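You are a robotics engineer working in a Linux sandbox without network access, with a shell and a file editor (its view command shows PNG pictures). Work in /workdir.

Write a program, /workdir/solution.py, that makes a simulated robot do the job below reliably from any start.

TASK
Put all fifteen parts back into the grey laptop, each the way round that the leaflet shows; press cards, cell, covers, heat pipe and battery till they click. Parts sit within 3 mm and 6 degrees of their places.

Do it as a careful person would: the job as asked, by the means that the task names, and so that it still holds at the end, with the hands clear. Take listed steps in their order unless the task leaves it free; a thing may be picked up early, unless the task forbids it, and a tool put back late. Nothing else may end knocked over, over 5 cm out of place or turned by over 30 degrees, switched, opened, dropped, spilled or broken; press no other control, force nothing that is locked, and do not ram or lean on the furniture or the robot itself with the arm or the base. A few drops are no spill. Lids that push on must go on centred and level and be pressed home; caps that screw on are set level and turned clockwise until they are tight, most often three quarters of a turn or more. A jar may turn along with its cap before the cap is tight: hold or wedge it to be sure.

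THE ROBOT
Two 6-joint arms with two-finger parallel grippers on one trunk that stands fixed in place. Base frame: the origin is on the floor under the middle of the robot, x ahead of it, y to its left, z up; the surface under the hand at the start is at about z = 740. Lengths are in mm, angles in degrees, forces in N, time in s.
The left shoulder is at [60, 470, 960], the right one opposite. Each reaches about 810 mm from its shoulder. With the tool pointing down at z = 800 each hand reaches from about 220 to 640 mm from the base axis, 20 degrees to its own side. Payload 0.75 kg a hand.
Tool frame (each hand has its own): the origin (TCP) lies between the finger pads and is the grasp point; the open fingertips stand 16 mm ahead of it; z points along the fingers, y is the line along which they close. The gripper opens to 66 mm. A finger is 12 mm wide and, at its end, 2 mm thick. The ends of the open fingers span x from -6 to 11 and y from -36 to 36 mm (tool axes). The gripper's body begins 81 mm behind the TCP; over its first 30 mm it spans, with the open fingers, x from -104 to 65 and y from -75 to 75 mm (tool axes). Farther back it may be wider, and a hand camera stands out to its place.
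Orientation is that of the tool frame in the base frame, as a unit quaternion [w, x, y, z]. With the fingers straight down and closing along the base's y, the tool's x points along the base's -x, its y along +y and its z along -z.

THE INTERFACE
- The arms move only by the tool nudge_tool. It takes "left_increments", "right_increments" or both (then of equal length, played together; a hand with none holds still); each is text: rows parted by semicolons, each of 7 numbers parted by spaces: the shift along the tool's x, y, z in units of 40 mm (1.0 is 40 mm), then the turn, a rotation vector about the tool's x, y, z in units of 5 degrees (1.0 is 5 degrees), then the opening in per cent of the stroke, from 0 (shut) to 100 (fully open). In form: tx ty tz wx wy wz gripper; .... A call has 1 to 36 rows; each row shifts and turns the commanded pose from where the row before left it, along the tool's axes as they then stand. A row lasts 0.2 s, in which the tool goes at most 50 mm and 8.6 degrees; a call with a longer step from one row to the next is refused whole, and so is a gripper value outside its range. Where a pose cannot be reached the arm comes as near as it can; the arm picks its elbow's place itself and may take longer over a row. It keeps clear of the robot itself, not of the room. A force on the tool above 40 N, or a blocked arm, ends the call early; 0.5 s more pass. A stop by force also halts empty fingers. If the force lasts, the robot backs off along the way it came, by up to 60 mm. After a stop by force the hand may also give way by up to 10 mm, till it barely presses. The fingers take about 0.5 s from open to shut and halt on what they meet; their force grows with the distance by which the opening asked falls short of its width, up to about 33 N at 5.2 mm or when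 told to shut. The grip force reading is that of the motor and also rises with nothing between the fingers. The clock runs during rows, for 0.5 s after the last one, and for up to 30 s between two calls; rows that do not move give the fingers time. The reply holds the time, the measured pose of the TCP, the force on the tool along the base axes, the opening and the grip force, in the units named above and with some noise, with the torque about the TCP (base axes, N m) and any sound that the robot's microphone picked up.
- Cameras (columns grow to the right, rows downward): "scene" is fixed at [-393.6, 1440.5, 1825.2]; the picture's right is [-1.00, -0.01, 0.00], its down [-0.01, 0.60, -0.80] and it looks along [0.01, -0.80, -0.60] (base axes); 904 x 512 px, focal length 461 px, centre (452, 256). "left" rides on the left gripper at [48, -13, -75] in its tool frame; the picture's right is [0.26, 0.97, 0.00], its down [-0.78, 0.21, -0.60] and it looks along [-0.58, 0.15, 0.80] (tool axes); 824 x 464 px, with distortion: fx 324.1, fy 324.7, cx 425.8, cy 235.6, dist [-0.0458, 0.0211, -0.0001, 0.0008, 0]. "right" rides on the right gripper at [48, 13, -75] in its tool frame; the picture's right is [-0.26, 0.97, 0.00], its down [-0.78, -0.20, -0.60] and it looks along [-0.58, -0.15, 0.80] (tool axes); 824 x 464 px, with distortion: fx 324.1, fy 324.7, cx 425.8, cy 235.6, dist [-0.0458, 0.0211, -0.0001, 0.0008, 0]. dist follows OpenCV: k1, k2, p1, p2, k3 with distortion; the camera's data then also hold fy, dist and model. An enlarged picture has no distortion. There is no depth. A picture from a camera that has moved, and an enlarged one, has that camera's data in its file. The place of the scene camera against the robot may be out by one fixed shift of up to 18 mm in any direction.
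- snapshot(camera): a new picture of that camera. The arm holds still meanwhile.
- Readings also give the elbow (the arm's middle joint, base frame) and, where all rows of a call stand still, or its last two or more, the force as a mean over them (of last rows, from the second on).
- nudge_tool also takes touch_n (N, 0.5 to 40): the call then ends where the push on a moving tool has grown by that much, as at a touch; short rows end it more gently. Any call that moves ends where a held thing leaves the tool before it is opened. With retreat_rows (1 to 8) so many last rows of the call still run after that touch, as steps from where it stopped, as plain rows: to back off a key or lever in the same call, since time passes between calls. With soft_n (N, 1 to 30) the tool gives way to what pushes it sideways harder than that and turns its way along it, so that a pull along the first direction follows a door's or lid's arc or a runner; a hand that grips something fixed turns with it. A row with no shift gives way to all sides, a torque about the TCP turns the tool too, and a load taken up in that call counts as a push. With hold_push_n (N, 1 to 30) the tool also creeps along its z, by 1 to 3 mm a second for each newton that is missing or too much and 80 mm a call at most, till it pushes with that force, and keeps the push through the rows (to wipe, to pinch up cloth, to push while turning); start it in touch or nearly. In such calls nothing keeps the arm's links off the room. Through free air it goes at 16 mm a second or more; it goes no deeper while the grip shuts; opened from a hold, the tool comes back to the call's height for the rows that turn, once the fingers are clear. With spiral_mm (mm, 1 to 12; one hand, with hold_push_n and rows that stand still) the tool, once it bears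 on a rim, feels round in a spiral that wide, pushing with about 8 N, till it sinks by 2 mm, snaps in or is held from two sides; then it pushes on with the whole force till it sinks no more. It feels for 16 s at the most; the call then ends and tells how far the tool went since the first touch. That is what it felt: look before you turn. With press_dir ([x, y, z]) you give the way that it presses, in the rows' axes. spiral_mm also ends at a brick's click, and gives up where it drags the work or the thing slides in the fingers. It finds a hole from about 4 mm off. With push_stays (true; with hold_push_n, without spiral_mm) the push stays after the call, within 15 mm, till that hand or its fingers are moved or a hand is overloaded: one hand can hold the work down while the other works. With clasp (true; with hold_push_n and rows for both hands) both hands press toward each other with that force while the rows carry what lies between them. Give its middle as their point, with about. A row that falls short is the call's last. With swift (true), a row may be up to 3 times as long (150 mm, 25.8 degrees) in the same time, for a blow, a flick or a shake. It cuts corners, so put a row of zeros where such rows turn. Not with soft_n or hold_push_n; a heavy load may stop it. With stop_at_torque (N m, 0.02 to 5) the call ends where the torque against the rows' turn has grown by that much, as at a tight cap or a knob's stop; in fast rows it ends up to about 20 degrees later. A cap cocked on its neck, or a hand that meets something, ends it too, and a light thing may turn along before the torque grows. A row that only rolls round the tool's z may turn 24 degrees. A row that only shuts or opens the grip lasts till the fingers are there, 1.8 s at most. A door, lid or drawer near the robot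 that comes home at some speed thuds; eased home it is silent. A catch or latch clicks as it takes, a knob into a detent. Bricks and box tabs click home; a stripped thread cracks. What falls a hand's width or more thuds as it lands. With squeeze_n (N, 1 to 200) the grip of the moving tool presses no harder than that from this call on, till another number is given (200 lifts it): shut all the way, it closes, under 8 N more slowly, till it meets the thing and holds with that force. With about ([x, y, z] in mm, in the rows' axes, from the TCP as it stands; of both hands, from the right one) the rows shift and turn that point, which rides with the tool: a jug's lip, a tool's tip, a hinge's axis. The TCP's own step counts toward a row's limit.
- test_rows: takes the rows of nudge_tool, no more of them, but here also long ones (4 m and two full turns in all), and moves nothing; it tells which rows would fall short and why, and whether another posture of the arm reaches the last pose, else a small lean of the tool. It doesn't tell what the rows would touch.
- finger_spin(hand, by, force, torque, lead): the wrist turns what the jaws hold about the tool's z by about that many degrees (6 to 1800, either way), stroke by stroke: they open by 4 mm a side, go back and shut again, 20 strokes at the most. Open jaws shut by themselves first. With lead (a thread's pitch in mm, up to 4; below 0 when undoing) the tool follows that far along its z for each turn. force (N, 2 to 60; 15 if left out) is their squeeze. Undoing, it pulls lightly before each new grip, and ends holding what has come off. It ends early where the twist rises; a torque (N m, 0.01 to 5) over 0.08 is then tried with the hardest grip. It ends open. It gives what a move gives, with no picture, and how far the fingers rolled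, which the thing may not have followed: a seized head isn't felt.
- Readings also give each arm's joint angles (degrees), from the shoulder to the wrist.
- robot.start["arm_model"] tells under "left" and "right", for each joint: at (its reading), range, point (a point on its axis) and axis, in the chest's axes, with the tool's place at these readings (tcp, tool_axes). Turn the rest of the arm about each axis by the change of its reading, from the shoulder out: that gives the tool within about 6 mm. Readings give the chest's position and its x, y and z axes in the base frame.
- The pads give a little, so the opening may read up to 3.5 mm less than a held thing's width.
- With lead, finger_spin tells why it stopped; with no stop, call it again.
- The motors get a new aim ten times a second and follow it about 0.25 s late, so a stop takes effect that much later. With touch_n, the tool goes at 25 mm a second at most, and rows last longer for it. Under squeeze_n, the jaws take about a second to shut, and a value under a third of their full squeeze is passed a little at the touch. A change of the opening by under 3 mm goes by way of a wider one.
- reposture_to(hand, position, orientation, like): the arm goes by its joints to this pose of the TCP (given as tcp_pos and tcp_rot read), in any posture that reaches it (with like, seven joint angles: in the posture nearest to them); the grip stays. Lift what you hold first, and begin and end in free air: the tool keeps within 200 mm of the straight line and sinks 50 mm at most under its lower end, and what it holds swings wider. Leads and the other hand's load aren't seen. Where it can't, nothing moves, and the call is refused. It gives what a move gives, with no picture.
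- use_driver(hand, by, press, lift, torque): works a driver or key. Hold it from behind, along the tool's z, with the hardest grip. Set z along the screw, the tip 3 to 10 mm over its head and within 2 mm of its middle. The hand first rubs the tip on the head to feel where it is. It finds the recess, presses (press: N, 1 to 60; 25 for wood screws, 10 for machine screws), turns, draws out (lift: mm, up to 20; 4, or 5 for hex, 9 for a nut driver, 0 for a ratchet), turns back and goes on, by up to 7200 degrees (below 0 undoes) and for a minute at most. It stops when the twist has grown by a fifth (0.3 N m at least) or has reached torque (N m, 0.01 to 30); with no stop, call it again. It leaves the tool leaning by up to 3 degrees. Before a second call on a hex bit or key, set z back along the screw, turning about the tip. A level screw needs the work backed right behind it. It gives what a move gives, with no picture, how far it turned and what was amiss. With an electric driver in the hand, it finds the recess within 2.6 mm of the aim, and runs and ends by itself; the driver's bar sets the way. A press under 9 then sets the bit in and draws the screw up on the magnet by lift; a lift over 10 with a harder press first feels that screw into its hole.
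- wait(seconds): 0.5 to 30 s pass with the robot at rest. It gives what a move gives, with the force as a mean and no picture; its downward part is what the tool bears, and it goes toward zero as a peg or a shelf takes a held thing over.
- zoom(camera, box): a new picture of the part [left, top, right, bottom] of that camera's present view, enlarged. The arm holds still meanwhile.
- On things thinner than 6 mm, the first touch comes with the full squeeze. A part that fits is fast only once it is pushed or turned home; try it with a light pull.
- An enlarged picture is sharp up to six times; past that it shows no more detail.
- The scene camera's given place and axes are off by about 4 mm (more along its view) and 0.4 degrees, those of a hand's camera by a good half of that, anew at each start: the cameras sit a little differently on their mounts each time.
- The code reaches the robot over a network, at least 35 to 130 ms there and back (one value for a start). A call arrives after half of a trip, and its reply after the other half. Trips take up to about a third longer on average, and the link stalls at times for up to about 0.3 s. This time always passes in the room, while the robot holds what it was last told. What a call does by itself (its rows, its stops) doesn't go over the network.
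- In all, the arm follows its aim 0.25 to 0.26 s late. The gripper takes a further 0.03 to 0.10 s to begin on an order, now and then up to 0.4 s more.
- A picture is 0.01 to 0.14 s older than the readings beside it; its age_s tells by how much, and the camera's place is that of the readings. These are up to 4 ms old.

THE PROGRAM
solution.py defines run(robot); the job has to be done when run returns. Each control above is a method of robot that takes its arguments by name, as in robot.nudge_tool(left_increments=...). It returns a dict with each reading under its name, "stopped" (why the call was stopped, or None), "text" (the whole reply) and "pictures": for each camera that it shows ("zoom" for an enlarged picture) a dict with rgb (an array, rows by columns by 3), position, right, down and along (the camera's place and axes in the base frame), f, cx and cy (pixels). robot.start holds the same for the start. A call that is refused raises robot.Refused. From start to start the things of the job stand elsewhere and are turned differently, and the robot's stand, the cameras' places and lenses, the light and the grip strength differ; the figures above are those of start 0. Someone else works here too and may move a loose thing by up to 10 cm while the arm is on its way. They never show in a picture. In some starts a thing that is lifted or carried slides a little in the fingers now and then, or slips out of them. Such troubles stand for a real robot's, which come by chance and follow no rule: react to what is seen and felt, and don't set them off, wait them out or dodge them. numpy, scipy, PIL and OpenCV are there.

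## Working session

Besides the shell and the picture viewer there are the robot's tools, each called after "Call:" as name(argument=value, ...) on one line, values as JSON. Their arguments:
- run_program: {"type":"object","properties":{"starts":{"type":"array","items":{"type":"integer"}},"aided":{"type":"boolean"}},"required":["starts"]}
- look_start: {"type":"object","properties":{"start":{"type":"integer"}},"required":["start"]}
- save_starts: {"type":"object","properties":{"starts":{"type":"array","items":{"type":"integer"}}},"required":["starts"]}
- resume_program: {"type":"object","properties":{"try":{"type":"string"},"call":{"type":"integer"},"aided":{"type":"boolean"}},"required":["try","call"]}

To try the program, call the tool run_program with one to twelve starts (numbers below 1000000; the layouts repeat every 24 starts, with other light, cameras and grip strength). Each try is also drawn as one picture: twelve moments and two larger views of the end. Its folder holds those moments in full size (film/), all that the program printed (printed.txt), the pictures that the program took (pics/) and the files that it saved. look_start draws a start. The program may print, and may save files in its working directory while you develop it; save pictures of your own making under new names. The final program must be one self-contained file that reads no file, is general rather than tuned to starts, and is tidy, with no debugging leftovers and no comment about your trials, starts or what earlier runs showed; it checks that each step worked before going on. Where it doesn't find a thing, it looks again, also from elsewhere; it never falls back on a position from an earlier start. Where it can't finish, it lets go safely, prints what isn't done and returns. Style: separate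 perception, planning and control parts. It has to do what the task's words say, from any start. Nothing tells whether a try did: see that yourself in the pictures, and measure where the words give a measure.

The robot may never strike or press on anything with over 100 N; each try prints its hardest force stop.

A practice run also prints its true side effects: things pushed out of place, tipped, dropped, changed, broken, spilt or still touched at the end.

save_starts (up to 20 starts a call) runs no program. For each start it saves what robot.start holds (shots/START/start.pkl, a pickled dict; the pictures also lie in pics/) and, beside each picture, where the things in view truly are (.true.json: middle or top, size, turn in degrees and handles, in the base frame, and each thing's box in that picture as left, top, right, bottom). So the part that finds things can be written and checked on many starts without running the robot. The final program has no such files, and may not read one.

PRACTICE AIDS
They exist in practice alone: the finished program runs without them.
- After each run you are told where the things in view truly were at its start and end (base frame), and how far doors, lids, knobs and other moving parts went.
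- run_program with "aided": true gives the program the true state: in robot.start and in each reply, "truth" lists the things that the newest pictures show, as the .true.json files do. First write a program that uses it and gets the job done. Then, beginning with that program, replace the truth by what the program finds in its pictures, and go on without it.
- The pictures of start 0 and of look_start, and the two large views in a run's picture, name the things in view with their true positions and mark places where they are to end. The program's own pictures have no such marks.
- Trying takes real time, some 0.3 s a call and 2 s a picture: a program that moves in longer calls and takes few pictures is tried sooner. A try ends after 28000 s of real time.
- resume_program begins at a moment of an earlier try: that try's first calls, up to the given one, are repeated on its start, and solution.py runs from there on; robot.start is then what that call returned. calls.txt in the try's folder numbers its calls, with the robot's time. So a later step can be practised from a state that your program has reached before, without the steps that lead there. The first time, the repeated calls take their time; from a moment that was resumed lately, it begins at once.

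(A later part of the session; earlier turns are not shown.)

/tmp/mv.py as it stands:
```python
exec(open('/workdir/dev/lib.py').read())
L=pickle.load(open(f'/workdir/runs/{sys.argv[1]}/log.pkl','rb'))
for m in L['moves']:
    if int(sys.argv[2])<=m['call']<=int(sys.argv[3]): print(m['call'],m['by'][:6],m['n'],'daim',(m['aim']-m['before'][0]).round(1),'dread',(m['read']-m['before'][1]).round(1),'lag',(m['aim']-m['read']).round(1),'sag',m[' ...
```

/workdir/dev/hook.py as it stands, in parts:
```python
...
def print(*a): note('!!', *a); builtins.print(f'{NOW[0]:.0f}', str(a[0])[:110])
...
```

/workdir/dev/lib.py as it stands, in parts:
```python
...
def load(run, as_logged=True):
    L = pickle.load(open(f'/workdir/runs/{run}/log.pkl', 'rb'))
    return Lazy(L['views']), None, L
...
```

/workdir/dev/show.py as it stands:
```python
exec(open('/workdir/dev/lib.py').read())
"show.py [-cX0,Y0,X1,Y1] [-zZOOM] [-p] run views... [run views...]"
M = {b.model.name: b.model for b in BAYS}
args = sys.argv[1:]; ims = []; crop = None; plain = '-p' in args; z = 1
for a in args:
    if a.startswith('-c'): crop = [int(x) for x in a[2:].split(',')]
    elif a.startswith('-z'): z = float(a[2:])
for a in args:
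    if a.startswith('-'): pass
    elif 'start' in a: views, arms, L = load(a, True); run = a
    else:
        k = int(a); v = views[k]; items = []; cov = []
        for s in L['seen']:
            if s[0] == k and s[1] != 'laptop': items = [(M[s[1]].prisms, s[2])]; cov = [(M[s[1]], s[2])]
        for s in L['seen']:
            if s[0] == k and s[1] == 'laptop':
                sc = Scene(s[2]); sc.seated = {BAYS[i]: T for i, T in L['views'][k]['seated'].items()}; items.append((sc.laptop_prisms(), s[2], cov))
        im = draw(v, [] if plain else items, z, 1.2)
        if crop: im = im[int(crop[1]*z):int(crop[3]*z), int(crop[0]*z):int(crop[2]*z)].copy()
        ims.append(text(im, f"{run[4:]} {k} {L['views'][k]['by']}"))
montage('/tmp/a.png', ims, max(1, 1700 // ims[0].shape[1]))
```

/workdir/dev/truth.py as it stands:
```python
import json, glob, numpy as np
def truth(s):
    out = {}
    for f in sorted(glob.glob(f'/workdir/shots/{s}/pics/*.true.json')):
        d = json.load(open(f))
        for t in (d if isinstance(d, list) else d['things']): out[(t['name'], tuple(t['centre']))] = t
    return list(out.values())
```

```bash
cd /workdir && python dev/show.py 021_start94 159 160 161 164 166 169; grep -h "PICK battery\|STROKE" runs/*_start{22,46,70}/notes.txt | cut -c1-150; grep "!! battery" runs/*_start{22,46,70}/notes.txt | cut -c1-200
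```

```text
 751.6 #514   STROKE left [40.  0.  0.] went [31.   -1.57  0.7   0.12  0.96 -0.6 ] [-19.4, 7.3, 18.6]
 753.1 #515 PICK battery [274. 296. 748.] left cost 0.2 pitch 21 spin 0 width 56 at [3. 0. 5.]
 759.3 #517 PICK battery [253. 294. 748.] left cost 0.6 pitch 21 spin 0 width 56 at [3. 0. 5.]
 769.0 #524 PICK battery [254. 293. 746.] left cost 1.7 pitch 0 spin 0 width 56 at [ 0. -0.  3.]
 754.0 #522   STROKE left [40.  0.  0.] went [34.99 -0.56  0.22  0.25  1.47 -0.81] [-26.3, 5.8, 27.2]
 755.5 #523 PICK battery [274. 298. 746.] left cost 0.2 pitch 21 spin 0 width 56 at [3. 0. 5.]
 761.0 #525 PICK battery [265. 295. 747.] left cost 0.5 pitch 27 spin 0 width 56 at [3. 0. 5.]
 771.3 #532 PICK battery [265. 292. 744.] left cost 1.6 pitch 0 spin 0 width 56 at [ 0. -0.  3.]
runs/016_start22/notes.txt: 811.4 #572 !! battery: stopped in row 2 (left hand): the force on the tool passed its limit at 59 N (the readings are from after the stop); the commanded pose is now the me
runs/016_start22/notes.txt: 832.6 #584 !! battery: stopped in row 2 (left hand): the force on the tool passed its limit at 68 N (the readings are from after the stop); the commanded pose is now the me
runs/016_start22/notes.txt: 852.7 #597 !! battery: stopped in row 2 (left hand): the force on the tool passed its limit at 49 N (the readings are from after the stop); the commanded pose is now the me
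runs/016_start22/notes.txt: 869.7 #609 !! battery: stopped in row 2 (left hand): the force on the tool passed its limit at 54 N (the readings are from after the stop); the commanded pose is now the me
runs/016_start22/notes.txt: 886.8 #621 !! battery: stopped in row 2 (left hand): the force on the tool passed its limit at 60 N (the readings are from after the stop); the commanded pose is now the me
runs/016_start22/notes.txt: 906.4 #633 !! battery: stopped in row 2 (left hand): the force on the tool passed its limit at 49 N (the readings are from after the stop); the commanded pose is now the me
runs/016_start22/notes.txt: 924.8 #645 !! battery: stopped in row 2 (left hand): the force on the tool passed its limit at 51 N (the readings are from after the stop); the commanded pose is now the me
runs/016_start22/notes.txt: 943.8 #657 !! battery: stopped in row 2 (left hand): the force on the tool passed its limit at 54 N (the readings are from after the stop); the commanded pose is now the me
runs/016_start22/notes.txt: 963.7 #670 !! battery: stopped in row 2 (left hand): the force on the tool passed its limit at 51 N (the readings are from after the stop); the commanded pose is now the me
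runs/016_start22/notes.txt:1017.7 #703 !! battery: stopped in row 2 (left hand): the force on the tool passed its limit at 49 N (the readings are from after the stop); the commanded pose is now the me
runs/016_start22/notes.txt:1036.3 #715 !! battery: stopped in row 2 (left hand): the force on the tool passed its limit at 48 N (the readings are from after the stop); the commanded pose is now the me
runs/016_start22/notes.txt:1051.4 #723 !! battery: row 4 (row 4: the arm would meet the robot's body; short by 7.0 mm and 1.0 degrees)
runs/016_start22/notes.txt:1071.3 #736 !! battery: stopped in row 2 (left hand): the force on the tool passed its limit at 48 N (the readings are from after the stop); the commanded pose is now the me
runs/016_start22/notes.txt:1089.6 #748 !! battery: stopped in row 2 (left hand): the force on the tool passed its limit at 54 N (the readings are from after the stop); the commanded pose is now the me
runs/016_start22/notes.txt:1109.8 #760 !! battery: stopped in row 2 (left hand): the force on the tool passed its limit at 47 N (the readings are from after the stop); the commanded pose is now the me
runs/016_start22/notes.txt:1127.7 #772 !! battery: stopped in row 2 (left hand): the force on the tool passed its limit at 55 N (the readings are from after the stop); the commanded pose is now the me
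runs/016_start22/notes.txt:1146.1 #785 !! battery: stopped in row 2 (left hand): the force on the tool passed its limit at 47 N (the readings are from after the stop); the commanded pose is now the me
runs/016_start22/notes.txt:1164.8 #798 !! battery: stopped in row 2 (left hand): the force on the tool passed its limit at 50 N (the readings are from after the stop); the commanded pose is now the me
runs/017_start46/notes.txt: 764.4 #520 !! battery: row 2 (row 2: the arm would meet the robot's body; short by 4.0 mm and 0.0 degrees)
runs/019_start70/notes.txt: 766.5 #528 !! battery: row 2 (row 2: the arm would meet the robot's body; short by 8.0 mm and 0.0 degrees)
```

View /tmp/a.png

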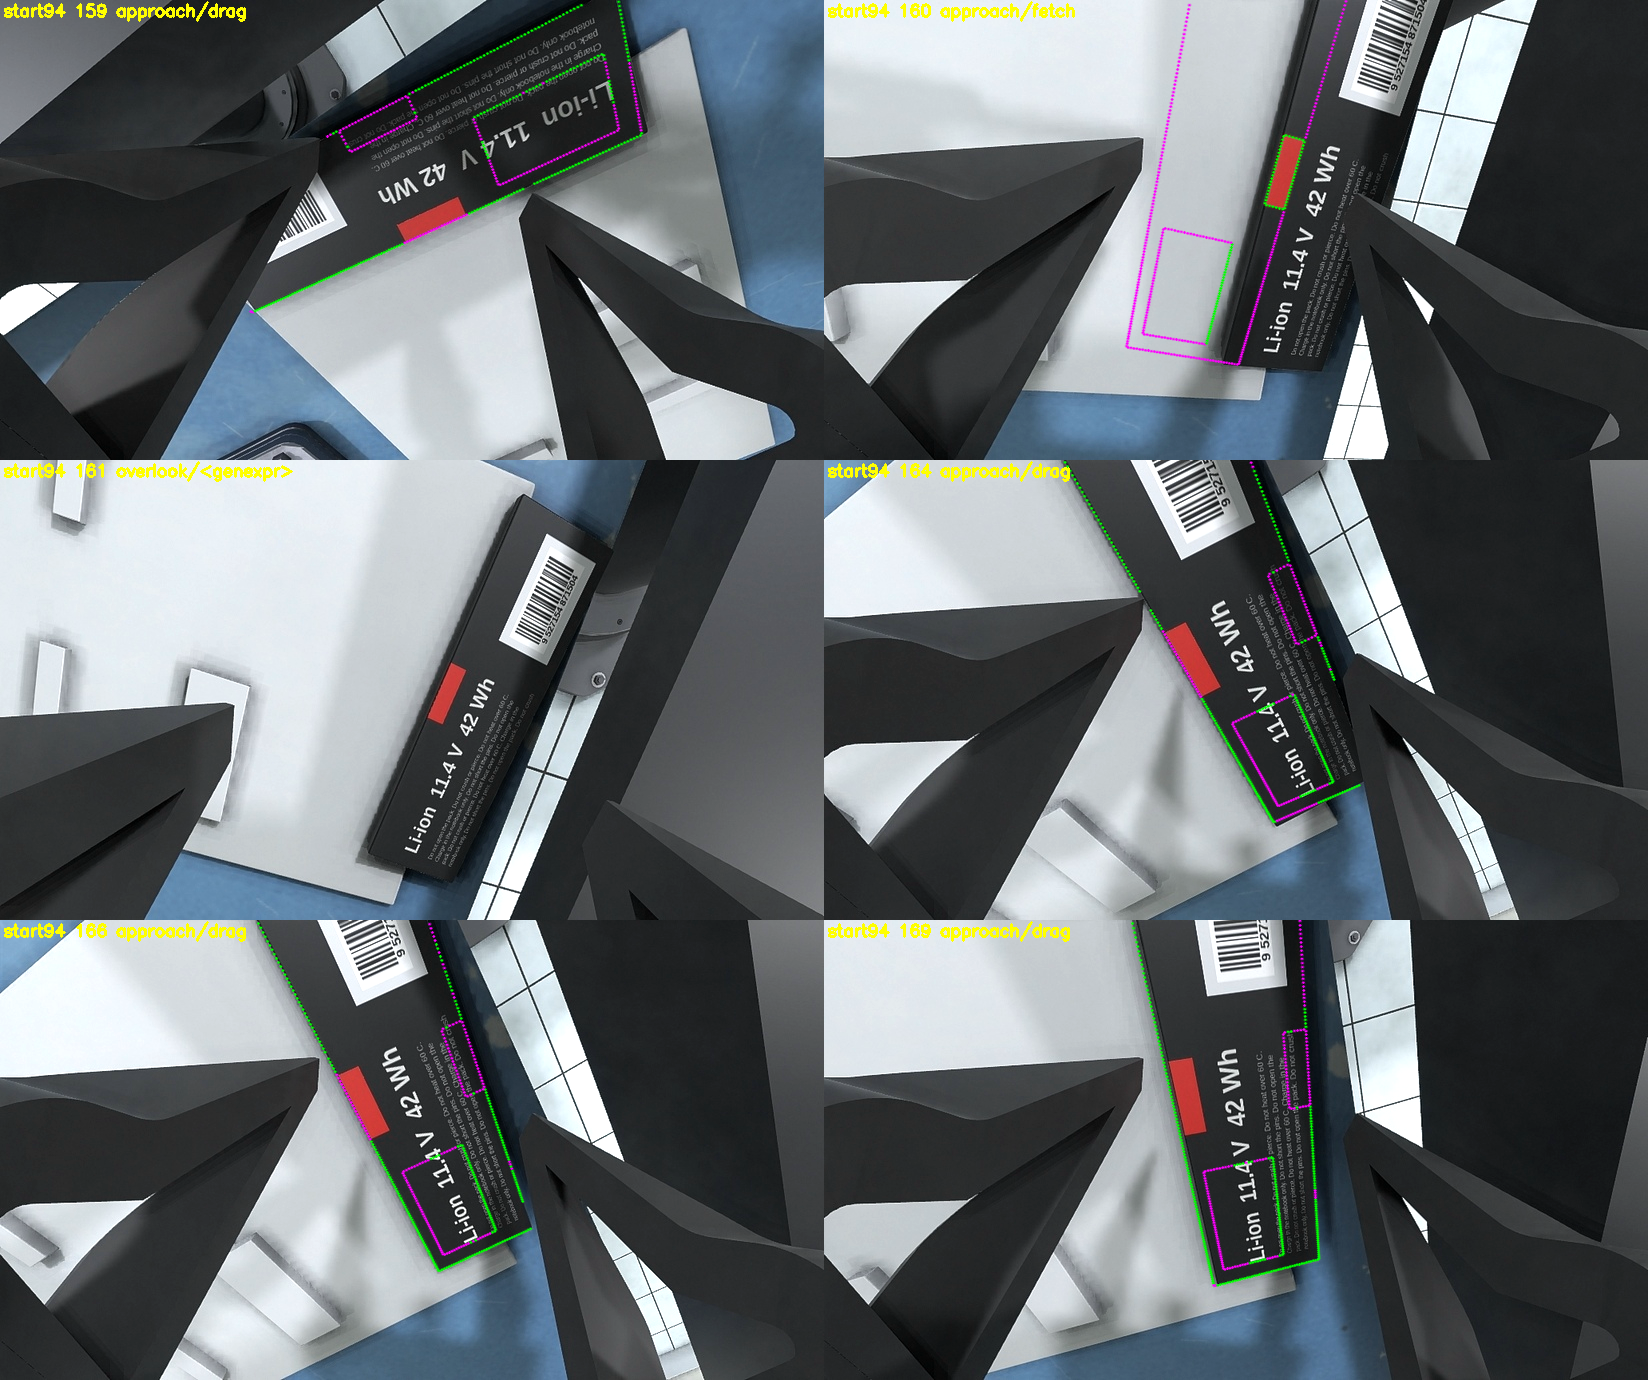

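```bash
cd /workdir && python /tmp/mv.py 021_start78 166 176 | cut -c1-200; cat > /tmp/t6.py <<'EOF'
exec(open('/workdir/dev/lib.py').read())
for p in sorted(glob.glob('/workdir/runs/02[01]_*/log.pkl') + glob.glob('/workdir/runs/019_*/log.pkl')):
    L = pickle.load(open(p, 'rb')); M = L['moves']; out = []
    for side in ('right', 'left'):
        ms = [m for m in M if m['side'] == side and m['by'] == 'follow']
        up = [(m['aim'] - m['read'])[1] for m in ms if (m['read'] - m['before'][1])[1] < -0.8 and m['n'] <= 5 and m['read'][1] > 35]
        dn = [(m['aim'] - m['read'])[1] for m in ms if (m['read'] - m['before'][1])[1] > 0.8 and m['n'] <= 5 and m['read'][1] > 35]
        far = [(m['aim'] - m['read'])[1] for m in ms if (m['read'] - m['before'][1])[1] > 5 and m['n'] > 7 and m['read'][1] > 45]
        out.append(f'{side[0]} up {np.median(up):.2f} dn {np.median(dn):.2f} play {np.median(dn) - np.median(up):.2f} far {np.round(np.percentile(far, [0, 50, 100]), 1)}')
    print(p.split('/')[3], ' | '.join(out))
EOF
python /tmp/t6.py
```

```text
166 set_op 0 daim [0. 0. 0. 0. 0. 0.] dread [ 0.1 -0.   0.   0.3 -0.  -0.2] lag [ 0.3 -1.3 -0.  -0.3  0.6  0.6] sag [ 0.2 -1.3  0.   0.2  0.8  0.1] q [ 17.  27. 130.  75.  37.  43.] [ 6.  1. -1.]
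167 follow 3 daim [-0.1 -5.7  0.8 -4.3  1.8  5.6] dread [ 0.1 -5.5  0.2 -5.   1.5  6. ] lag [ 0.2 -1.5  0.5  0.4  0.8  0.3] sag [ 0.2 -1.3  0.   0.2  0.8  0.1] q [ 17.  21. 130.  70.  39.  49.] [12.  
169 follow 16 daim [ 29.3  44.  -84.7 -40.6   2.9  74.8] dread [ 29.2  42.6 -84.4 -40.8   3.1  75.1] lag [ 0.2 -0.2  0.2  0.6  0.5 -0. ] sag [ 0.2 -0.2  0.2  0.6  0.5 -0. ] q [ 46.  64.  46.  29.  42.
170 follow 4 daim [ 0.  -4.5  0.7 -1.5  2.7  2.1] dread [-0.4 -4.   2.5 -1.5  1.9  1.1] lag [ 0.7 -0.7 -1.6  0.6  1.4  0.9] sag [ 0.2 -0.2  0.2  0.6  0.5 -0. ] q [ 46.  60.  48.  28.  44. 125.] [21. 2
172 follow 4 daim [ 2.9  4.2 -4.7  1.7 -3.3  1.2] dread [ 2.6  4.2 -3.8  2.  -3.   0.8] lag [ 0.4 -0.3 -1.1  0.3 -0.1  0.1] sag [ 0.2 -0.2  0.2  0.6  0.5 -0. ] q [ 48.  64.  45.  30.  41. 126.] [-11. 
174 follow 4 daim [-0.1 -5.9  1.  -1.7  3.   1.8] dread [ 0.1 -3.2  0.7 -1.6  2.6  1.9] lag [ 0.1 -3.  -0.9  0.2  0.2  0. ] sag [ 0.2 -1.7 -0.8  0.   0.1 -0.2] q [ 49.  61.  46.  28.  44. 128.] [-0.  
175 follow 3 daim [-0.2  4.4 -2.3  1.5 -3.5 -2.6] dread [ 0.   2.1 -2.8  1.3 -2.5 -2.6] lag [-0.1 -0.8 -0.3  0.4 -0.8 -0. ] sag [ 0.2 -1.7 -1.1  0.4 -0.  -0.3] q [ 49.  63.  43.  30.  41. 125.] [-20. 
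019_start57 r up -2.66 dn -0.07 play 2.59 far [-0.6 -0.1  0.5] | l up -2.27 dn 0.30 play 2.56 far [-0.3  0.4  1.4]
019_start58 r up -2.14 dn 0.39 play 2.54 far [-0.3  0.1  0.2] | l up -2.85 dn -0.07 play 2.78 far [-1.2 -0.3  0.2]
019_start59 r up -2.15 dn 0.42 play 2.57 far [0.1 0.5 0.9] | l up -1.89 dn 0.35 play 2.24 far [-0.1  0.2  1. ]
019_start60 r up -2.34 dn 0.59 play 2.93 far [-0.6  0.3  0.9] | l up -2.25 dn 0.23 play 2.48 far [0.1 0.3 0.5]
019_start63 r up -1.96 dn 0.44 play 2.40 far [0.  0.7 0.7] | l up -1.98 dn 0.21 play 2.19 far [-1.   0.1  0.5]
019_start64 r up -2.33 dn 0.52 play 2.85 far [-1.4  0.3  1.3] | l up -2.39 dn 0.20 play 2.59 far [-2.   0.2  0.5]
019_start65 r up -2.35 dn 0.42 play 2.76 far [-0.4  0.5  0.7] | l up -2.20 dn 0.61 play 2.81 far [-0.4  0.5  0.8]
019_start66 r up -2.18 dn 0.55 play 2.73 far [-0.1  0.5  1.4] | l up -2.13 dn 0.36 play 2.49 far [-0.6 -0.2  0.5]
019_start67 r up -1.76 dn 0.76 play 2.52 far [0.5 0.8 1.2] | l up -2.80 dn -0.14 play 2.66 far [-1.1 -0.3  0.1]
019_start68 r up -2.14 dn 0.72 play 2.86 far [-0.   0.4  1.3] | l up -2.25 dn 0.18 play 2.43 far [-0.7  0.1  0.2]
019_start69 r up -1.83 dn 0.76 play 2.60 far [-0.6  0.7  1. ] | l up -2.23 dn 0.39 play 2.62 far [0.1 0.4 1.1]
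019_start70 r up -2.07 dn 0.62 play 2.69 far [-0.1  0.3  1.1] | l up -2.06 dn 0.26 play 2.32 far [-0.6 -0.   0.4]
020_start73 r up -1.97 dn 0.17 play 2.14 far [-0.5  0.6  0.8] | l up -2.99 dn -0.29 play 2.71 far [-1.  -0.4  0.3]
020_start74 r up -2.60 dn 0.22 play 2.81 far [-1.   0.1  0.9] | l up -2.27 dn 0.27 play 2.54 far [-0.6  0.1  1.1]
020_start75 r up -2.30 dn 0.38 play 2.68 far [-0.1  0.4  0.8] | l up -2.27 dn 0.25 play 2.52 far [-0.3  0.1  0.4]
020_start76 r up -2.93 dn -0.22 play 2.71 far [-1.3 -0.6  0.2] | l up -2.72 dn -0.03 play 2.69 far [-1.7 -0.1  0.5]
020_start77 r up -2.18 dn 0.41 play 2.59 far [-0.8  0.2  1.3] | l up -2.08 dn 0.40 play 2.48 far [-0.3  0.3  0.9]
020_start79 r up -1.56 dn 0.93 play 2.48 far [0.6 0.8 1. ] | l up -2.09 dn 0.52 play 2.61 far [-0.4  0.7  1.1]
020_start82 r up -2.02 dn 0.43 play 2.45 far [0.2 0.2 0.6] | l up -2.12 dn 0.45 play 2.57 far [-0.6  0.2  0.7]
020_start83 r up -2.06 dn 0.55 play 2.61 far [0.3 0.6 0.9] | l up -2.25 dn 0.18 play 2.44 far [-0.4 -0.1 -0. ]
020_start85 r up -1.90 dn 0.44 play 2.34 far [-0.4  0.3  1.1] | l up -2.50 dn 0.01 play 2.52 far [-1.  -0.7  0.1]
020_start86 r up -2.18 dn 0.36 play 2.54 far [-0.7  0.3  0.4] | l up -2.53 dn 0.32 play 2.85 far [-0.7  0.2  1.1]
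020_start88 r up -2.09 dn 0.58 play 2.67 far [0.1 0.5 1.1] | l up -2.04 dn 0.52 play 2.56 far [0.2 0.3 0.7]
020_start95 r up -2.44 dn 0.44 play 2.88 far [-0.4  0.1  0.4] | l up -2.42 dn 0.32 play 2.74 far [-1.1  0.   0.2]
021_start72 r up -1.83 dn 0.69 play 2.52 far [0.7 1.  1.2] | l up -2.70 dn 0.12 play 2.82 far [-0.9  0.2  0.2]
021_start78 r up -2.87 dn -0.42 play 2.46 far [-0.7 -0.4 -0.2] | l up -2.44 dn -0.09 play 2.35 far [-0.6 -0.2  0.1]
021_start80 r up -2.44 dn -0.10 play 2.34 far [-0.5 -0.1  0.5] | l up -3.43 dn -0.78 play 2.65 far [-1.1 -0.8  0.4]
021_start81 r up -2.06 dn 0.54 play 2.59 far [-0.4  0.3  1. ] | l up -2.44 dn 0.38 play 2.82 far [-0.   0.2  1. ]
021_start84 r up -2.35 dn 0.31 play 2.65 far [0.  0.3 0.6] | l up -2.06 dn 0.49 play 2.55 far [-0.   0.3  0.7]
021_start87 r up -1.85 dn 0.54 play 2.39 far [0.4 0.7 0.9] | l up -2.29 dn 0.01 play 2.29 far [-0.7 -0.2  0.2]
021_start89 r up -2.57 dn 0.38 play 2.95 far [-0.3  0.   0.7] | l up -2.19 dn 0.53 play 2.73 far [-0.1  0.4  0.6]
021_start90 r up -1.93 dn 0.76 play 2.69 far [0.4 0.7 1.1] | l up -2.70 dn -0.36 play 2.34 far [-0.8 -0.2  0. ]
021_start91 r up -1.96 dn 0.65 play 2.61 far [0.3 0.5 0.9] | l up -2.21 dn 0.21 play 2.43 far [-0.8 -0.2  0.5]
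021_start92 r up -3.12 dn -0.29 play 2.83 far [-0.8 -0.6  0.3] | l up -2.00 dn 0.26 play 2.26 far [-0.2  0.3  0.5]
021_start93 r up -2.03 dn 0.83 play 2.86 far [0.7 0.9 1.5] | l up -2.62 dn 0.07 play 2.68 far [-0.1  0.2  0.7]
021_start94 r up -2.12 dn 0.57 play 2.69 far [-0.8  0.3  0.5] | l up -1.95 dn 0.55 play 2.50 far [-0.9  0.2  1.5]
```

```bash
cd /workdir && wc -l src/*.py && cat src/60_control.py
```

```text
   78 src/00_head.py
  182 src/10_models.py
   49 src/20_kin.py
  262 src/30_vision.py
   69 src/35_calib.py
  212 src/40_scene.py
  151 src/50_plan.py
  305 src/55_grasp.py
  171 src/60_control.py
  454 src/70_job.py
 1933 total

# ---------------------------------------------------------------- control

PLAY = np.array([0.3, 2.7, 0.55, 0.42, 0.5, 0.6])          # how far a joint's aim must swing back before it reverses
SCATTER = np.array([0.08, 0.1, 0.08, 0.15, 0.12, 0.2])     # by how much a joint misses a small step
STIFFNESS = np.array([43, 265, 227, 10.4, 37, 10.4])       # N m per radian
ALL_JOINTS, SHOULDER_ONLY = np.ones(6, bool), np.arange(6) == 1
WIDE_FRAME, FULL_FRAME = [190, 0, 660, 264], [0, 0, 824, 464]


class Link:
    """The way to the robot's controls. It listens for the catches: latched tells that one took and has not let go."""

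    def __init__(self, robot):
        self.robot, self.latched = robot, False

    def call(self, control, **arguments):
        try:
            reply = getattr(self.robot, control)(**arguments)
        except self.robot.Refused as refusal:
            raise Trouble(f'refused: {refusal}') from refusal
        heard = str(reply.get('heard'))
        self.latched = (self.latched or 'snap' in heard) and 'pop' not in heard
        return reply


class Arm:
    """One arm with its gripper and camera. Poses and joint angles are true ones: readings plus offsets."""

    def __init__(self, link, side):
        self.link, self.side = link, side
        self.offsets = np.zeros(6)
        self.take_readings(link.robot.start)
        self.aim, self.opening = self.read.copy(), STROKE
        self.sag = np.array([0.05, -0.9, 0.5, 0.0, 0.0, 0.0])    # aim less reading in the middle of the play
        self.way = np.zeros(6)                                   # the way each joint last moved
        self.halted = False
        self.mount = inv(forward(side, self.read)) @ camera_pose(link.robot.start['pictures'][side])

    def take_readings(self, reply):
        rotation = Rotation.from_quat(reply[self.side + '_tcp_rot'], scalar_first=True).as_matrix()
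        self.read = inverse(self.side, pose(reply[self.side + '_tcp_pos'], rotation))
        self.gap = reply[self.side + '_finger_gap']

    def holds(self, width):
        return self.opening == 0 and self.gap > width / 2

    def grips(self, hold):
        """Whether the fingers have shut squarely on a hold; the pads give a little."""
        return hold.width - 3.3 < self.gap < hold.width + 1.5

    @property
    def joints(self):
        return self.read + self.offsets

    @property
    def tool(self):
        return forward(self.side, self.joints)

    def look(self, frame=FULL_FRAME):
        picture = self.link.call('zoom', camera=self.side, box=frame)['pictures']['zoom']
        return View(picture, self, self.read, self.gap)

    def send(self, aims, rest=0):
        """Play aims for the joints as rows, and then some rows of rest."""
        steps = []
        for aim in aims:
            for q in spaced(self.side, self.aim, aim, 47.0):
                steps.append(inv(forward(self.side, self.aim)) @ forward(self.side, q))
                self.aim = q
        percent = self.opening / STROKE * 100
        rows = [' '.join(f'{value:.5f}' for value in (*step[:3, 3] / 40, *rotvec(step) / 5, percent))
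                for step in steps + [np.eye(4)] * rest]
        for first in range(0, len(rows), 36):
            reply = self.link.call('nudge_tool', **{self.side + '_increments': ';'.join(rows[first:first + 36])})
            self.take_readings(reply)
            hitches = [reply['stopped']] + [text for name, text in reply.items() if 'out of reach' in name]
            if any(hitches):
                self.aim, self.halted = self.read + self.sag, True
                raise Trouble('; '.join(filter(None, hitches)))

    def regain(self):
        """After a stop the robot's aim is not known: give it a new one outright. The hand must be in free air."""
        if self.halted:
            self.aim = np.clip(self.read + self.sag, LOWEST_JOINTS, HIGHEST_JOINTS)
            tool = forward(self.side, self.aim)
            self.take_readings(self.link.call(
                'reposture_to', hand=self.side, position=tool[:3, 3].tolist(), like=np.insert(self.aim, 2, 0).tolist(),
                orientation=Rotation.from_matrix(tool[:3, :3]).as_quat(scalar_first=True).tolist()))
            self.halted = False

    def follow(self, path, rest=1, moving=ALL_JOINTS, free=True):
        """Go through joint angles, leading the moving joints by their friction; free: the hand touches nothing."""
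        aims, last, way = [], self.joints, np.zeros(6)
        for q in path:
            way = np.where(moving & (np.abs(q - last) > 0.02), np.sign(q - last), way)
            aims.append(np.where(moving, q - self.offsets, self.read) + self.sag + way * PLAY / 2)
            last = q
        self.send(aims, rest)
        self.way = np.where(way != 0, way, self.way)
        if free:
            lag = self.aim - self.read
            self.sag = np.where(way != 0, lag - way * PLAY / 2, np.clip(self.sag, lag - PLAY / 2, lag + PLAY / 2))

    def go(self, q, step=45.0, free=True):
        self.follow(spaced(self.side, self.joints, q, step), free=free)

    def reach(self, tool, point, step=20.0, free=True):
        self.go(nearest_posture(self.side, tool, self.joints, point), step, free)

    def creep(self, goal, point, weights, tolerance, tries=4):
        """Bring the tool to a near pose, each time by the joints that promise the least miss.

        weights turns a pose_error into the misses that count, in mm. Returns the miss that is left.
        """
        for left in range(tries, -1, -1):
            miss = weights @ pose_error(self.tool, goal, point)
            if norm(miss) < tolerance or not left:
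                break
            effects, options = weights @ jacobian(self.side, self.joints, point), []
            for choice in itertools.product((False, True), repeat=6):
                used = effects * choice
                step = np.linalg.solve(used.T @ used + 0.02 * np.eye(6), used.T @ miss)
                scatter = (SCATTER + 0.1 * PLAY * (step * self.way < 0)) * np.linalg.norm(used, axis=0)
                if ((self.joints + step > LOWEST_JOINTS - 3) & (self.joints + step < HIGHEST_JOINTS + 2)).all():
                    options.append((math.hypot(norm(miss - used @ step), norm(scatter)), np.array(choice), step))
            _, choice, step = min(options, key=lambda option: option[0])
            if not choice.any():
                break
            self.follow([self.joints + step], moving=choice)
        return norm(miss)

    def rise(self, height, free=True):
        """Go up, or down, by the shoulder alone."""
        self.follow(spaced(self.side, self.joints, raised(self.side, self.joints, height), 6.0), 1, SHOULDER_ONLY, free)

    def haul(self, goal, point):
        """Drag something heavy to a pose, adding to the aim whatever the load holds the hand back by."""
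        unloaded = self.sag
        try:
            for _ in range(5):
                if norm(pose_error(self.tool, goal, point)[:2]) > 4:
                    self.reach(goal, point, 6)
        finally:
            self.sag = unloaded
        self.follow([self.joints], free=False)

    def give(self, q, force, point):
        """How far the joints must aim beyond a posture for a point of the tool to push straight down."""
        return np.degrees(-np.degrees(jacobian(self.side, q, point)[2]) * force / 1000 / STIFFNESS)

    def lean(self, force, point, rest=1):
        """Push straight down with a point of the tool that already touches something."""
        aim = self.read + self.sag + SHOULDER_ONLY * PLAY / 2 + self.give(self.joints, force, point)
        self.send(np.linspace(self.aim, aim, 3)[1:], rest)

    def stroke(self, move, force, point):
        """Draw a point of the tool that already touches something sideways, pushing down all the while."""
        start, lead = self.tool, np.zeros(3)
        for _ in range(4):
            left = (move - pose_error(start, self.tool, point)[:3]) * [1, 1, 0]
            if norm(left) < 0.7 + norm(move) / 8:
                return
            path = [nearest_posture(self.side, shift(*lead + share * left) @ start, self.joints, point)
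                    for share in np.linspace(0, 1, 2 + int(norm(left) / 5))]
            self.follow([q + self.give(q, force, point) for q in path], free=False)
            lead += left

    def set_opening(self, opening, rest=3):
        self.opening = float(np.clip(opening, 0, STROKE))
        self.send([], rest)
```

```bash
cd /workdir && sed -n 1,330p src/70_job.py
```

```text
# ---------------------------------------------------------------- the job

TIP = FINGERTIP.mean(0)
ATTEMPTS, LANDINGS = 9, 5
HOVER, SINK = 4.5, 1.5     # how far above its guides a part is lined up, and how far below its seat it is sent
PRESSES = (6, 12, 17)      # N
# Where the cameras look, in the laptop's frame: to calibrate (u, v, distance, swing of the hand), to see what lies on
# an arm's side (u, v, heading), and in a close search (u, v).
MARKS = ((0, -110, 380, 180), (50, -30, 260, 90), (50, -30, 260, -90), (0, -30, 300, -40))
SWEEPS = ((220, 170, 180), (250, 0, 80), (420, 0, 80))
SPOTS = [(u, v) for u in range(-490, 491, 140) for v in (-150, 20, 190)]


def weighing(height, tilt, yaw):
    """Weights for Arm.creep: what an error in height (per mm) and in tilt and yaw (per degree) counts for."""
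    return np.diag([1, 1, height, tilt, tilt, yaw])


def corners_of(model):
    return np.vstack([prism.corners() for prism in model.prisms])


def beneath(bay):
    """The bays whose parts this one's covers."""
    upper = Part(bay.model, bay.seat)
    return [lower for lower in BAYS[:BAYS.index(bay)] if overlap(Part(lower.model, lower.seat), upper)]


def in_place(bay, lying, highest=2.2):
    """Whether a part lies in its bay; where there is a catch, only its click tells that the part is down."""
    aside, high, turned, tilt = deviation(bay.model, bay.seat, lying)
    return aside < 2.4 and turned < 4.5 and (bay.clicks or (high < highest and tilt < 3))


class Job:
    def __init__(self, robot):
        self.link = Link(robot)
        self.arms = {side: Arm(self.link, side) for side in ('right', 'left')}
        self.scene, self.busy = None, self.arms['left']
        self.begun = set()    # the bays that were tried

    # ---- getting about

    def travel(self, arm, end, load=()):
        """Take an arm to a posture, clear of what is known; load: points on what it holds, in the tool's frame."""
        if self.scene is None:
            return arm.go(end)
        points = np.vstack([*finger_pieces(arm.opening, [FINGERTIP]), *load])
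        arm.follow(route(arm.side, arm.joints, end, Relief(self.scene), points, 30.0 if load else 42.0))

    def travel_to(self, arm, tool, load=()):
        self.travel(arm, nearest_posture(arm.side, tool, inverse(arm.side, tool), TIP), load)

    def back_off(self, arm):
        """Lift the hand off whatever it is at."""
        for _ in range(3):
            try:
                if apply(arm.tool, TIP)[2] < PEDESTAL + 35:
                    arm.reach(shift(z=30) @ arm.tool, TIP, 8, free=not arm.halted)
                return arm.regain()
            except Trouble as trouble:
                print(f'backing off: {trouble}')

    def park(self, arm):
        outward = -SENSE[arm.side]
        self.travel(arm, viewpoint(arm.side, arm.mount, [400, outward * 520, LAPTOP_LEVEL], 330, -outward * 75))

    def use(self, side):
        """The arm of that side, once the other one is out of its way."""
        if self.busy is not self.arms[side]:
            self.park(self.busy)
        self.busy = self.arms[side]
        return self.busy

    # ---- looking round

    def overlook(self, side, target, distance, heading):
        """A wide picture of a place, or None if that arm cannot get there."""
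        for swerve in (0, 25, -25, 60, -60):
            q = viewpoint(side, self.arms[side].mount, target, distance, heading + swerve)
            if q is not None and (self.scene is None or Relief(self.scene).crowding(forward(side, q), STROKE) == 0):
                try:
                    self.travel(self.use(side), q)
                    return self.busy.look(WIDE_FRAME)
                except Trouble as trouble:
                    print(f'looking round: {trouble}')
                    self.back_off(self.busy)
        return None

    def look_at(self, spot, distance):
        """A wide picture of a place by the handier arm, or None if neither can get there."""
        sides = sorted(self.arms, key=lambda side: norm(spot - SHOULDER[side]) - 150 * (side == self.busy.side))
        return next(filter(None, (self.overlook(side, spot, distance, SENSE[side] * 85) for side in sides)), None)

    def survey(self):
        """Find the laptop, calibrate both arms on it, and find the leaflet and the parts."""
        for y in (40, -90, 170):
            view = self.overlook('right', [500, y, LAPTOP_LEVEL], 450, 165)
            if view and (first := find_laptop(view, shift(520, y, LAPTOP_LEVEL) @ turn(z=-90))).support > 0.6:
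                break
        else:
            raise Trouble('the laptop is not in sight')
        scene, marks, sweeps = Scene(first.pose), [view], []
        for side in self.arms:
            outward = -SENSE[side]
            for u, v, distance, swing in MARKS:
                target = apply(scene.level, [-outward * u, v, 0])
                marks.append(self.overlook(side, target, distance, bearing(side, target) + outward * swing))
            for u, v, heading in SWEEPS:
                sweeps.append(self.overlook(side, apply(scene.level, [-outward * u, v, 0]), 450, -outward * heading))
        marks, sweeps, self.scene = [view for view in marks if view], [view for view in sweeps if view], scene
        self.calibrate(marks, sweeps)
        scene.first_place, scene.leaflet = scene.level, find_leaflet(marks + sweeps, scene.laptop)
        scene.discover(marks, [HEAT_PIPE])
        scene.discover(sweeps, scene.wanted())
        self.seek(scene.wanted(), self.busy.tool[:3, 3])

    def calibrate(self, marks, others):
        for arm in self.arms.values():
            calibrate_mount(arm, [view for view in marks + others if view.arm is arm])
        sightings = []
        for view in marks:
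            view.locate()
            seen = find_laptop(view, self.scene.level, extent=(70, 70), swing=9)
            if seen.support > 0.6:
                sightings.append((view, inv(view.camera) @ seen.pose))
        self.scene.laptop, _ = calibrate_joints(list(self.arms.values()), sightings, self.scene.level)
        for view in marks + others:
            view.locate()

    def seek(self, models, near):
        """Look from closer at one place after another, the nearest first, till no part of these kinds is missing."""
        scene = self.scene
        spots = [np.r_[near[:2], BOARD]] + [apply(scene.level, [u, v, -5]) for u, v in SPOTS]
        for spot in sorted(spots, key=lambda spot: norm(spot[:2] - near[:2])):
            if set(models) & set(scene.wanted()) and (view := self.look_at(spot, 320)):
                scene.discover([view], scene.wanted())

    def refind_laptop(self):
        """Look for the laptop from above, when it may have moved."""
        scene, side = self.scene, self.busy.side
        for u in (0, -90, 90):
            target = apply(scene.level, [u, -20, 0])
            if view := self.overlook(side, target, 380, bearing(side, target) - SENSE[side] * 90):
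                seen = find_laptop(view, scene.level, scene.laptop_prisms(), (130, 130), 30, scene.covers())
                if seen.support > TRUSTED:
                    scene.laptop = seen.pose
                    return

    def measure(self, arm, model, guess, doubt):
        """The pose of a part that lies below the hand."""
        return trusted(model, sight(arm.look(), model, guess, doubt))

    def check_hold(self, arm, model, held):
        """Measure the part in the hand and the laptop below it in one picture; returns how the part is held."""
        view = arm.look()
        found = trusted(model, sight_held(view, model, held))
        self.scene.track_laptop(view, [(model, found)])
        return inv(view.tool) @ found

    def inspect(self, view, part):
        """Measure a part that lies in the laptop; returns its pose in the laptop's frame."""
        scene = self.scene
        found = trusted(part.model, sight(view, part.model, scene.laptop @ inv(scene.level) @ part.pose, 2.5))
        scene.track_laptop(view, [(part.model, found)])
        part.pose = scene.settled(found)
        return inv(scene.laptop) @ found

    # ---- handling a part

    def approach(self, errand, side, part_tool, opening):
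        """Bring the open hand over the part and see how it lies; None if it has moved so as to call for a new plan."""
        scene, arm, part = self.scene, self.use(side), errand.part
        arm.opening = opening
        self.travel_to(arm, shift(z=40) @ errand.start @ part_tool)
        view = arm.look()
        lying = identify(view, part.model, part.pose)
        if lying is None:
            raise Trouble(f'the {part.model.name} is no longer where it was')
        if scene.in_laptop(lying[:3, 3]):
            with contextlib.suppress(Trouble):
                scene.track_laptop(view, [(part.model, lying)])
        aside, _, turned, _ = deviation(part.model, part.pose, lying)
        part.pose = scene.settled(lying)
        return lying if aside < 14 and turned < 10 else None

    def grip(self, arm, model, lying, pick):
        """Come down round the part, take it and lift it; returns its pose in the tool's frame."""
        hold, part_tool = pick.grasp.hold, pick.part_tool
        above = shift(z=model.size[2] - hold.height + 5)
        arm.reach(above @ lying @ part_tool, TIP)
        lying = self.measure(arm, model, lying, 2.5)
        arm.creep(above @ lying @ part_tool, TIP, weighing(0.25, 0.4, 0.3), 1.5)
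        arm.reach(shift(z=0.7) @ lying @ part_tool, TIP, 5)
        lying = self.measure(arm, model, lying, 1.5)
        arm.creep(lying @ part_tool, TIP, weighing(2, 0.4, 0.3), 2.0, 3)
        if (sink := pose_error(arm.tool, lying @ part_tool, TIP)[2]) < -1.3:
            arm.rise(sink, free=False)
        miss = inv(arm.tool) @ lying @ part_tool
        held = shift(miss[0, 3], 0, miss[2, 3]) @ turn(y=rotvec(miss)[1]) @ inv(pick.grasp.part_tool())
        arm.set_opening(0, 4)
        if not arm.grips(hold):
            raise Trouble(f'the fingers missed the {model.name}')
        arm.reach(shift(z=22) @ arm.tool, TIP, 8)
        view = arm.look()
        seen = sight_held(view, model, held)
        return inv(view.tool) @ seen.pose if backing(model, seen) > TRUSTED else held

    def land(self, errand, arm, put, held):
        """Set the held part down, centring it a little above the guides or where the fingertips would touch."""
        scene, model, lever = self.scene, errand.model, math.radians(min(errand.model.radius, 80))
        entry = max(post.high for post in errand.bay.guides) - errand.bay.seat[2, 3] - 0.8 if put.final else 2

        def standoff():
            return errand.standoff(put.standing @ inv(held), arm.gap + 1)

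        def hovering():
            tool = scene.laptop @ shift(z=max(entry, standoff())) @ put.standing @ inv(held)
            return raised(arm.side, nearest_posture(arm.side, tool, arm.joints, held[:3, 3]), HOVER)

        def error():
            return inv(scene.laptop @ put.standing) @ arm.tool @ held

        arm.go(hovering(), 12)
        held = self.check_hold(arm, model, held)
        for attempt in range(LANDINGS):
            if attempt:
                arm.rise(entry + HOVER + SINK)
            weights = weighing(1, max(0.35 * lever, 0.11), lever)
            down = weights @ jacobian(arm.side, arm.joints, held[:3, 3])[:, 1]
            weights = (np.eye(6) - 0.8 * np.outer(down, down) / (down @ down)) @ weights
            arm.creep(forward(arm.side, hovering()), held[:3, 3], weights, 0.6, 8)
            arm.rise(max(standoff() - 2.5, 0) - error()[2, 3] - SINK, free=False)
            if self.link.latched:
                return
            held = self.check_hold(arm, model, held)
            if np.abs(error()[:2, 3]).max() + lever * deviation(model, np.eye(4), error())[2] < 1.6 + 0.3 * attempt:
                return

    def let_go(self, arm, width):
        arm.set_opening(width + 5)
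        arm.reach(shift(z=25) @ arm.tool, TIP, 8)

    def carry(self, errand, arm, held, width):
        """Bring the held part over its bay or a stopover; returns which, if any, and how the part is held by then."""
        model = errand.model
        for _ in range(3):
            puts = (errand.best_put(arm.side, shift(z=fall) @ inv(held), width) for fall in (0, 4))
            put = next((put for put in puts if put.cost < math.inf), None)
            if put is None:
                break
            above = shift(z=28) @ self.scene.laptop @ put.standing
            self.travel_to(arm, above @ inv(held), [apply(held, corners_of(model))])
            before, held = held, self.check_hold(arm, model, held)
            if norm(pose_error(before, held, np.zeros(3))) < 4:
                break
        return put, held

    def deliver(self, errand, arm, held, width, taken):
        """Set the held part down in its bay or at a stopover and return which; failing that, where it was taken."""
        for _ in range(3):
            try:
                put, held = self.carry(errand, arm, held, width)
                if put is None:
                    break
                self.link.latched = False
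                self.land(errand, arm, put, held)
                self.let_go(arm, width)
                return put
            except Trouble as trouble:
                if not arm.holds(width):
                    raise
                print(f'{errand.model.name}: {trouble}')
                self.back_off(arm)
        print(f'putting the {errand.model.name} back')
        self.travel_to(arm, shift(z=25) @ taken, [apply(held, corners_of(errand.model))])
        arm.reach(taken, TIP, 5, free=False)
        self.let_go(arm, width)
        return None

    def touch_down(self, arm, tool):
        """Set the shut fingertips on something, with the tool at this pose."""
        arm.opening = 0
        self.travel_to(arm, shift(z=25) @ tool)
        over = raised(arm.side, nearest_posture(arm.side, tool, arm.joints, TIP), 6)
        arm.go(over, 10)
        arm.creep(forward(arm.side, over), TIP, weighing(0.5, 0.1, 0.1), 1.5)
        arm.rise(tool[2, 3] - arm.tool[2, 3] - 2, free=False)

    def press(self, errand, lying):
        """Press on a part in its bay, harder and harder till it clicks."""
        touch = best_touch(errand, self.busy)
        if touch.cost == math.inf:
            return
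        arm = self.use(touch.side)
        try:
            self.touch_down(arm, self.scene.laptop @ lying @ touch.part_tool)
            for force in PRESSES:
                if not self.link.latched:
                    arm.lean(force, TIP)
            arm.lean(0, TIP, 0)
        except Trouble as trouble:
            print(f'pressing the {errand.model.name}: {trouble}')
        self.back_off(arm)
        arm.set_opening(STROKE)

    def drag(self, errand, touch):
        """Draw a part that is hard to grip where it lies a little way with the fingertips."""
        lying = self.approach(errand, touch.side, touch.part_tool, STROKE)
        if lying is not None:
            arm, part = self.busy, errand.part
            move = errand.way_home() if errand.near_home(20) else touch.move
            self.touch_down(arm, lying @ touch.part_tool)
            arm.stroke(move[:3, 3], PRESSES[0], TIP)
            part.pose, part.inspected = move @ part.pose, False
            self.back_off(arm)

    def draw_laptop_nearer(self):
        """Pinch the laptop's rim and draw it a little toward the robot if its far bays are hard to reach."""
        scene, rim = self.scene, LAPTOP.holds[0]
        for deeper in (0, 1.5, 3):
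            haul = best_haul(scene)
            if haul is None:
                return
            try:
                arm = self.use(haul.side)
                arm.opening = jaws_for(rim) + 3
                for height in (40, 18):
                    self.travel_to(arm, shift(z=height) @ scene.laptop @ haul.part_tool)
```

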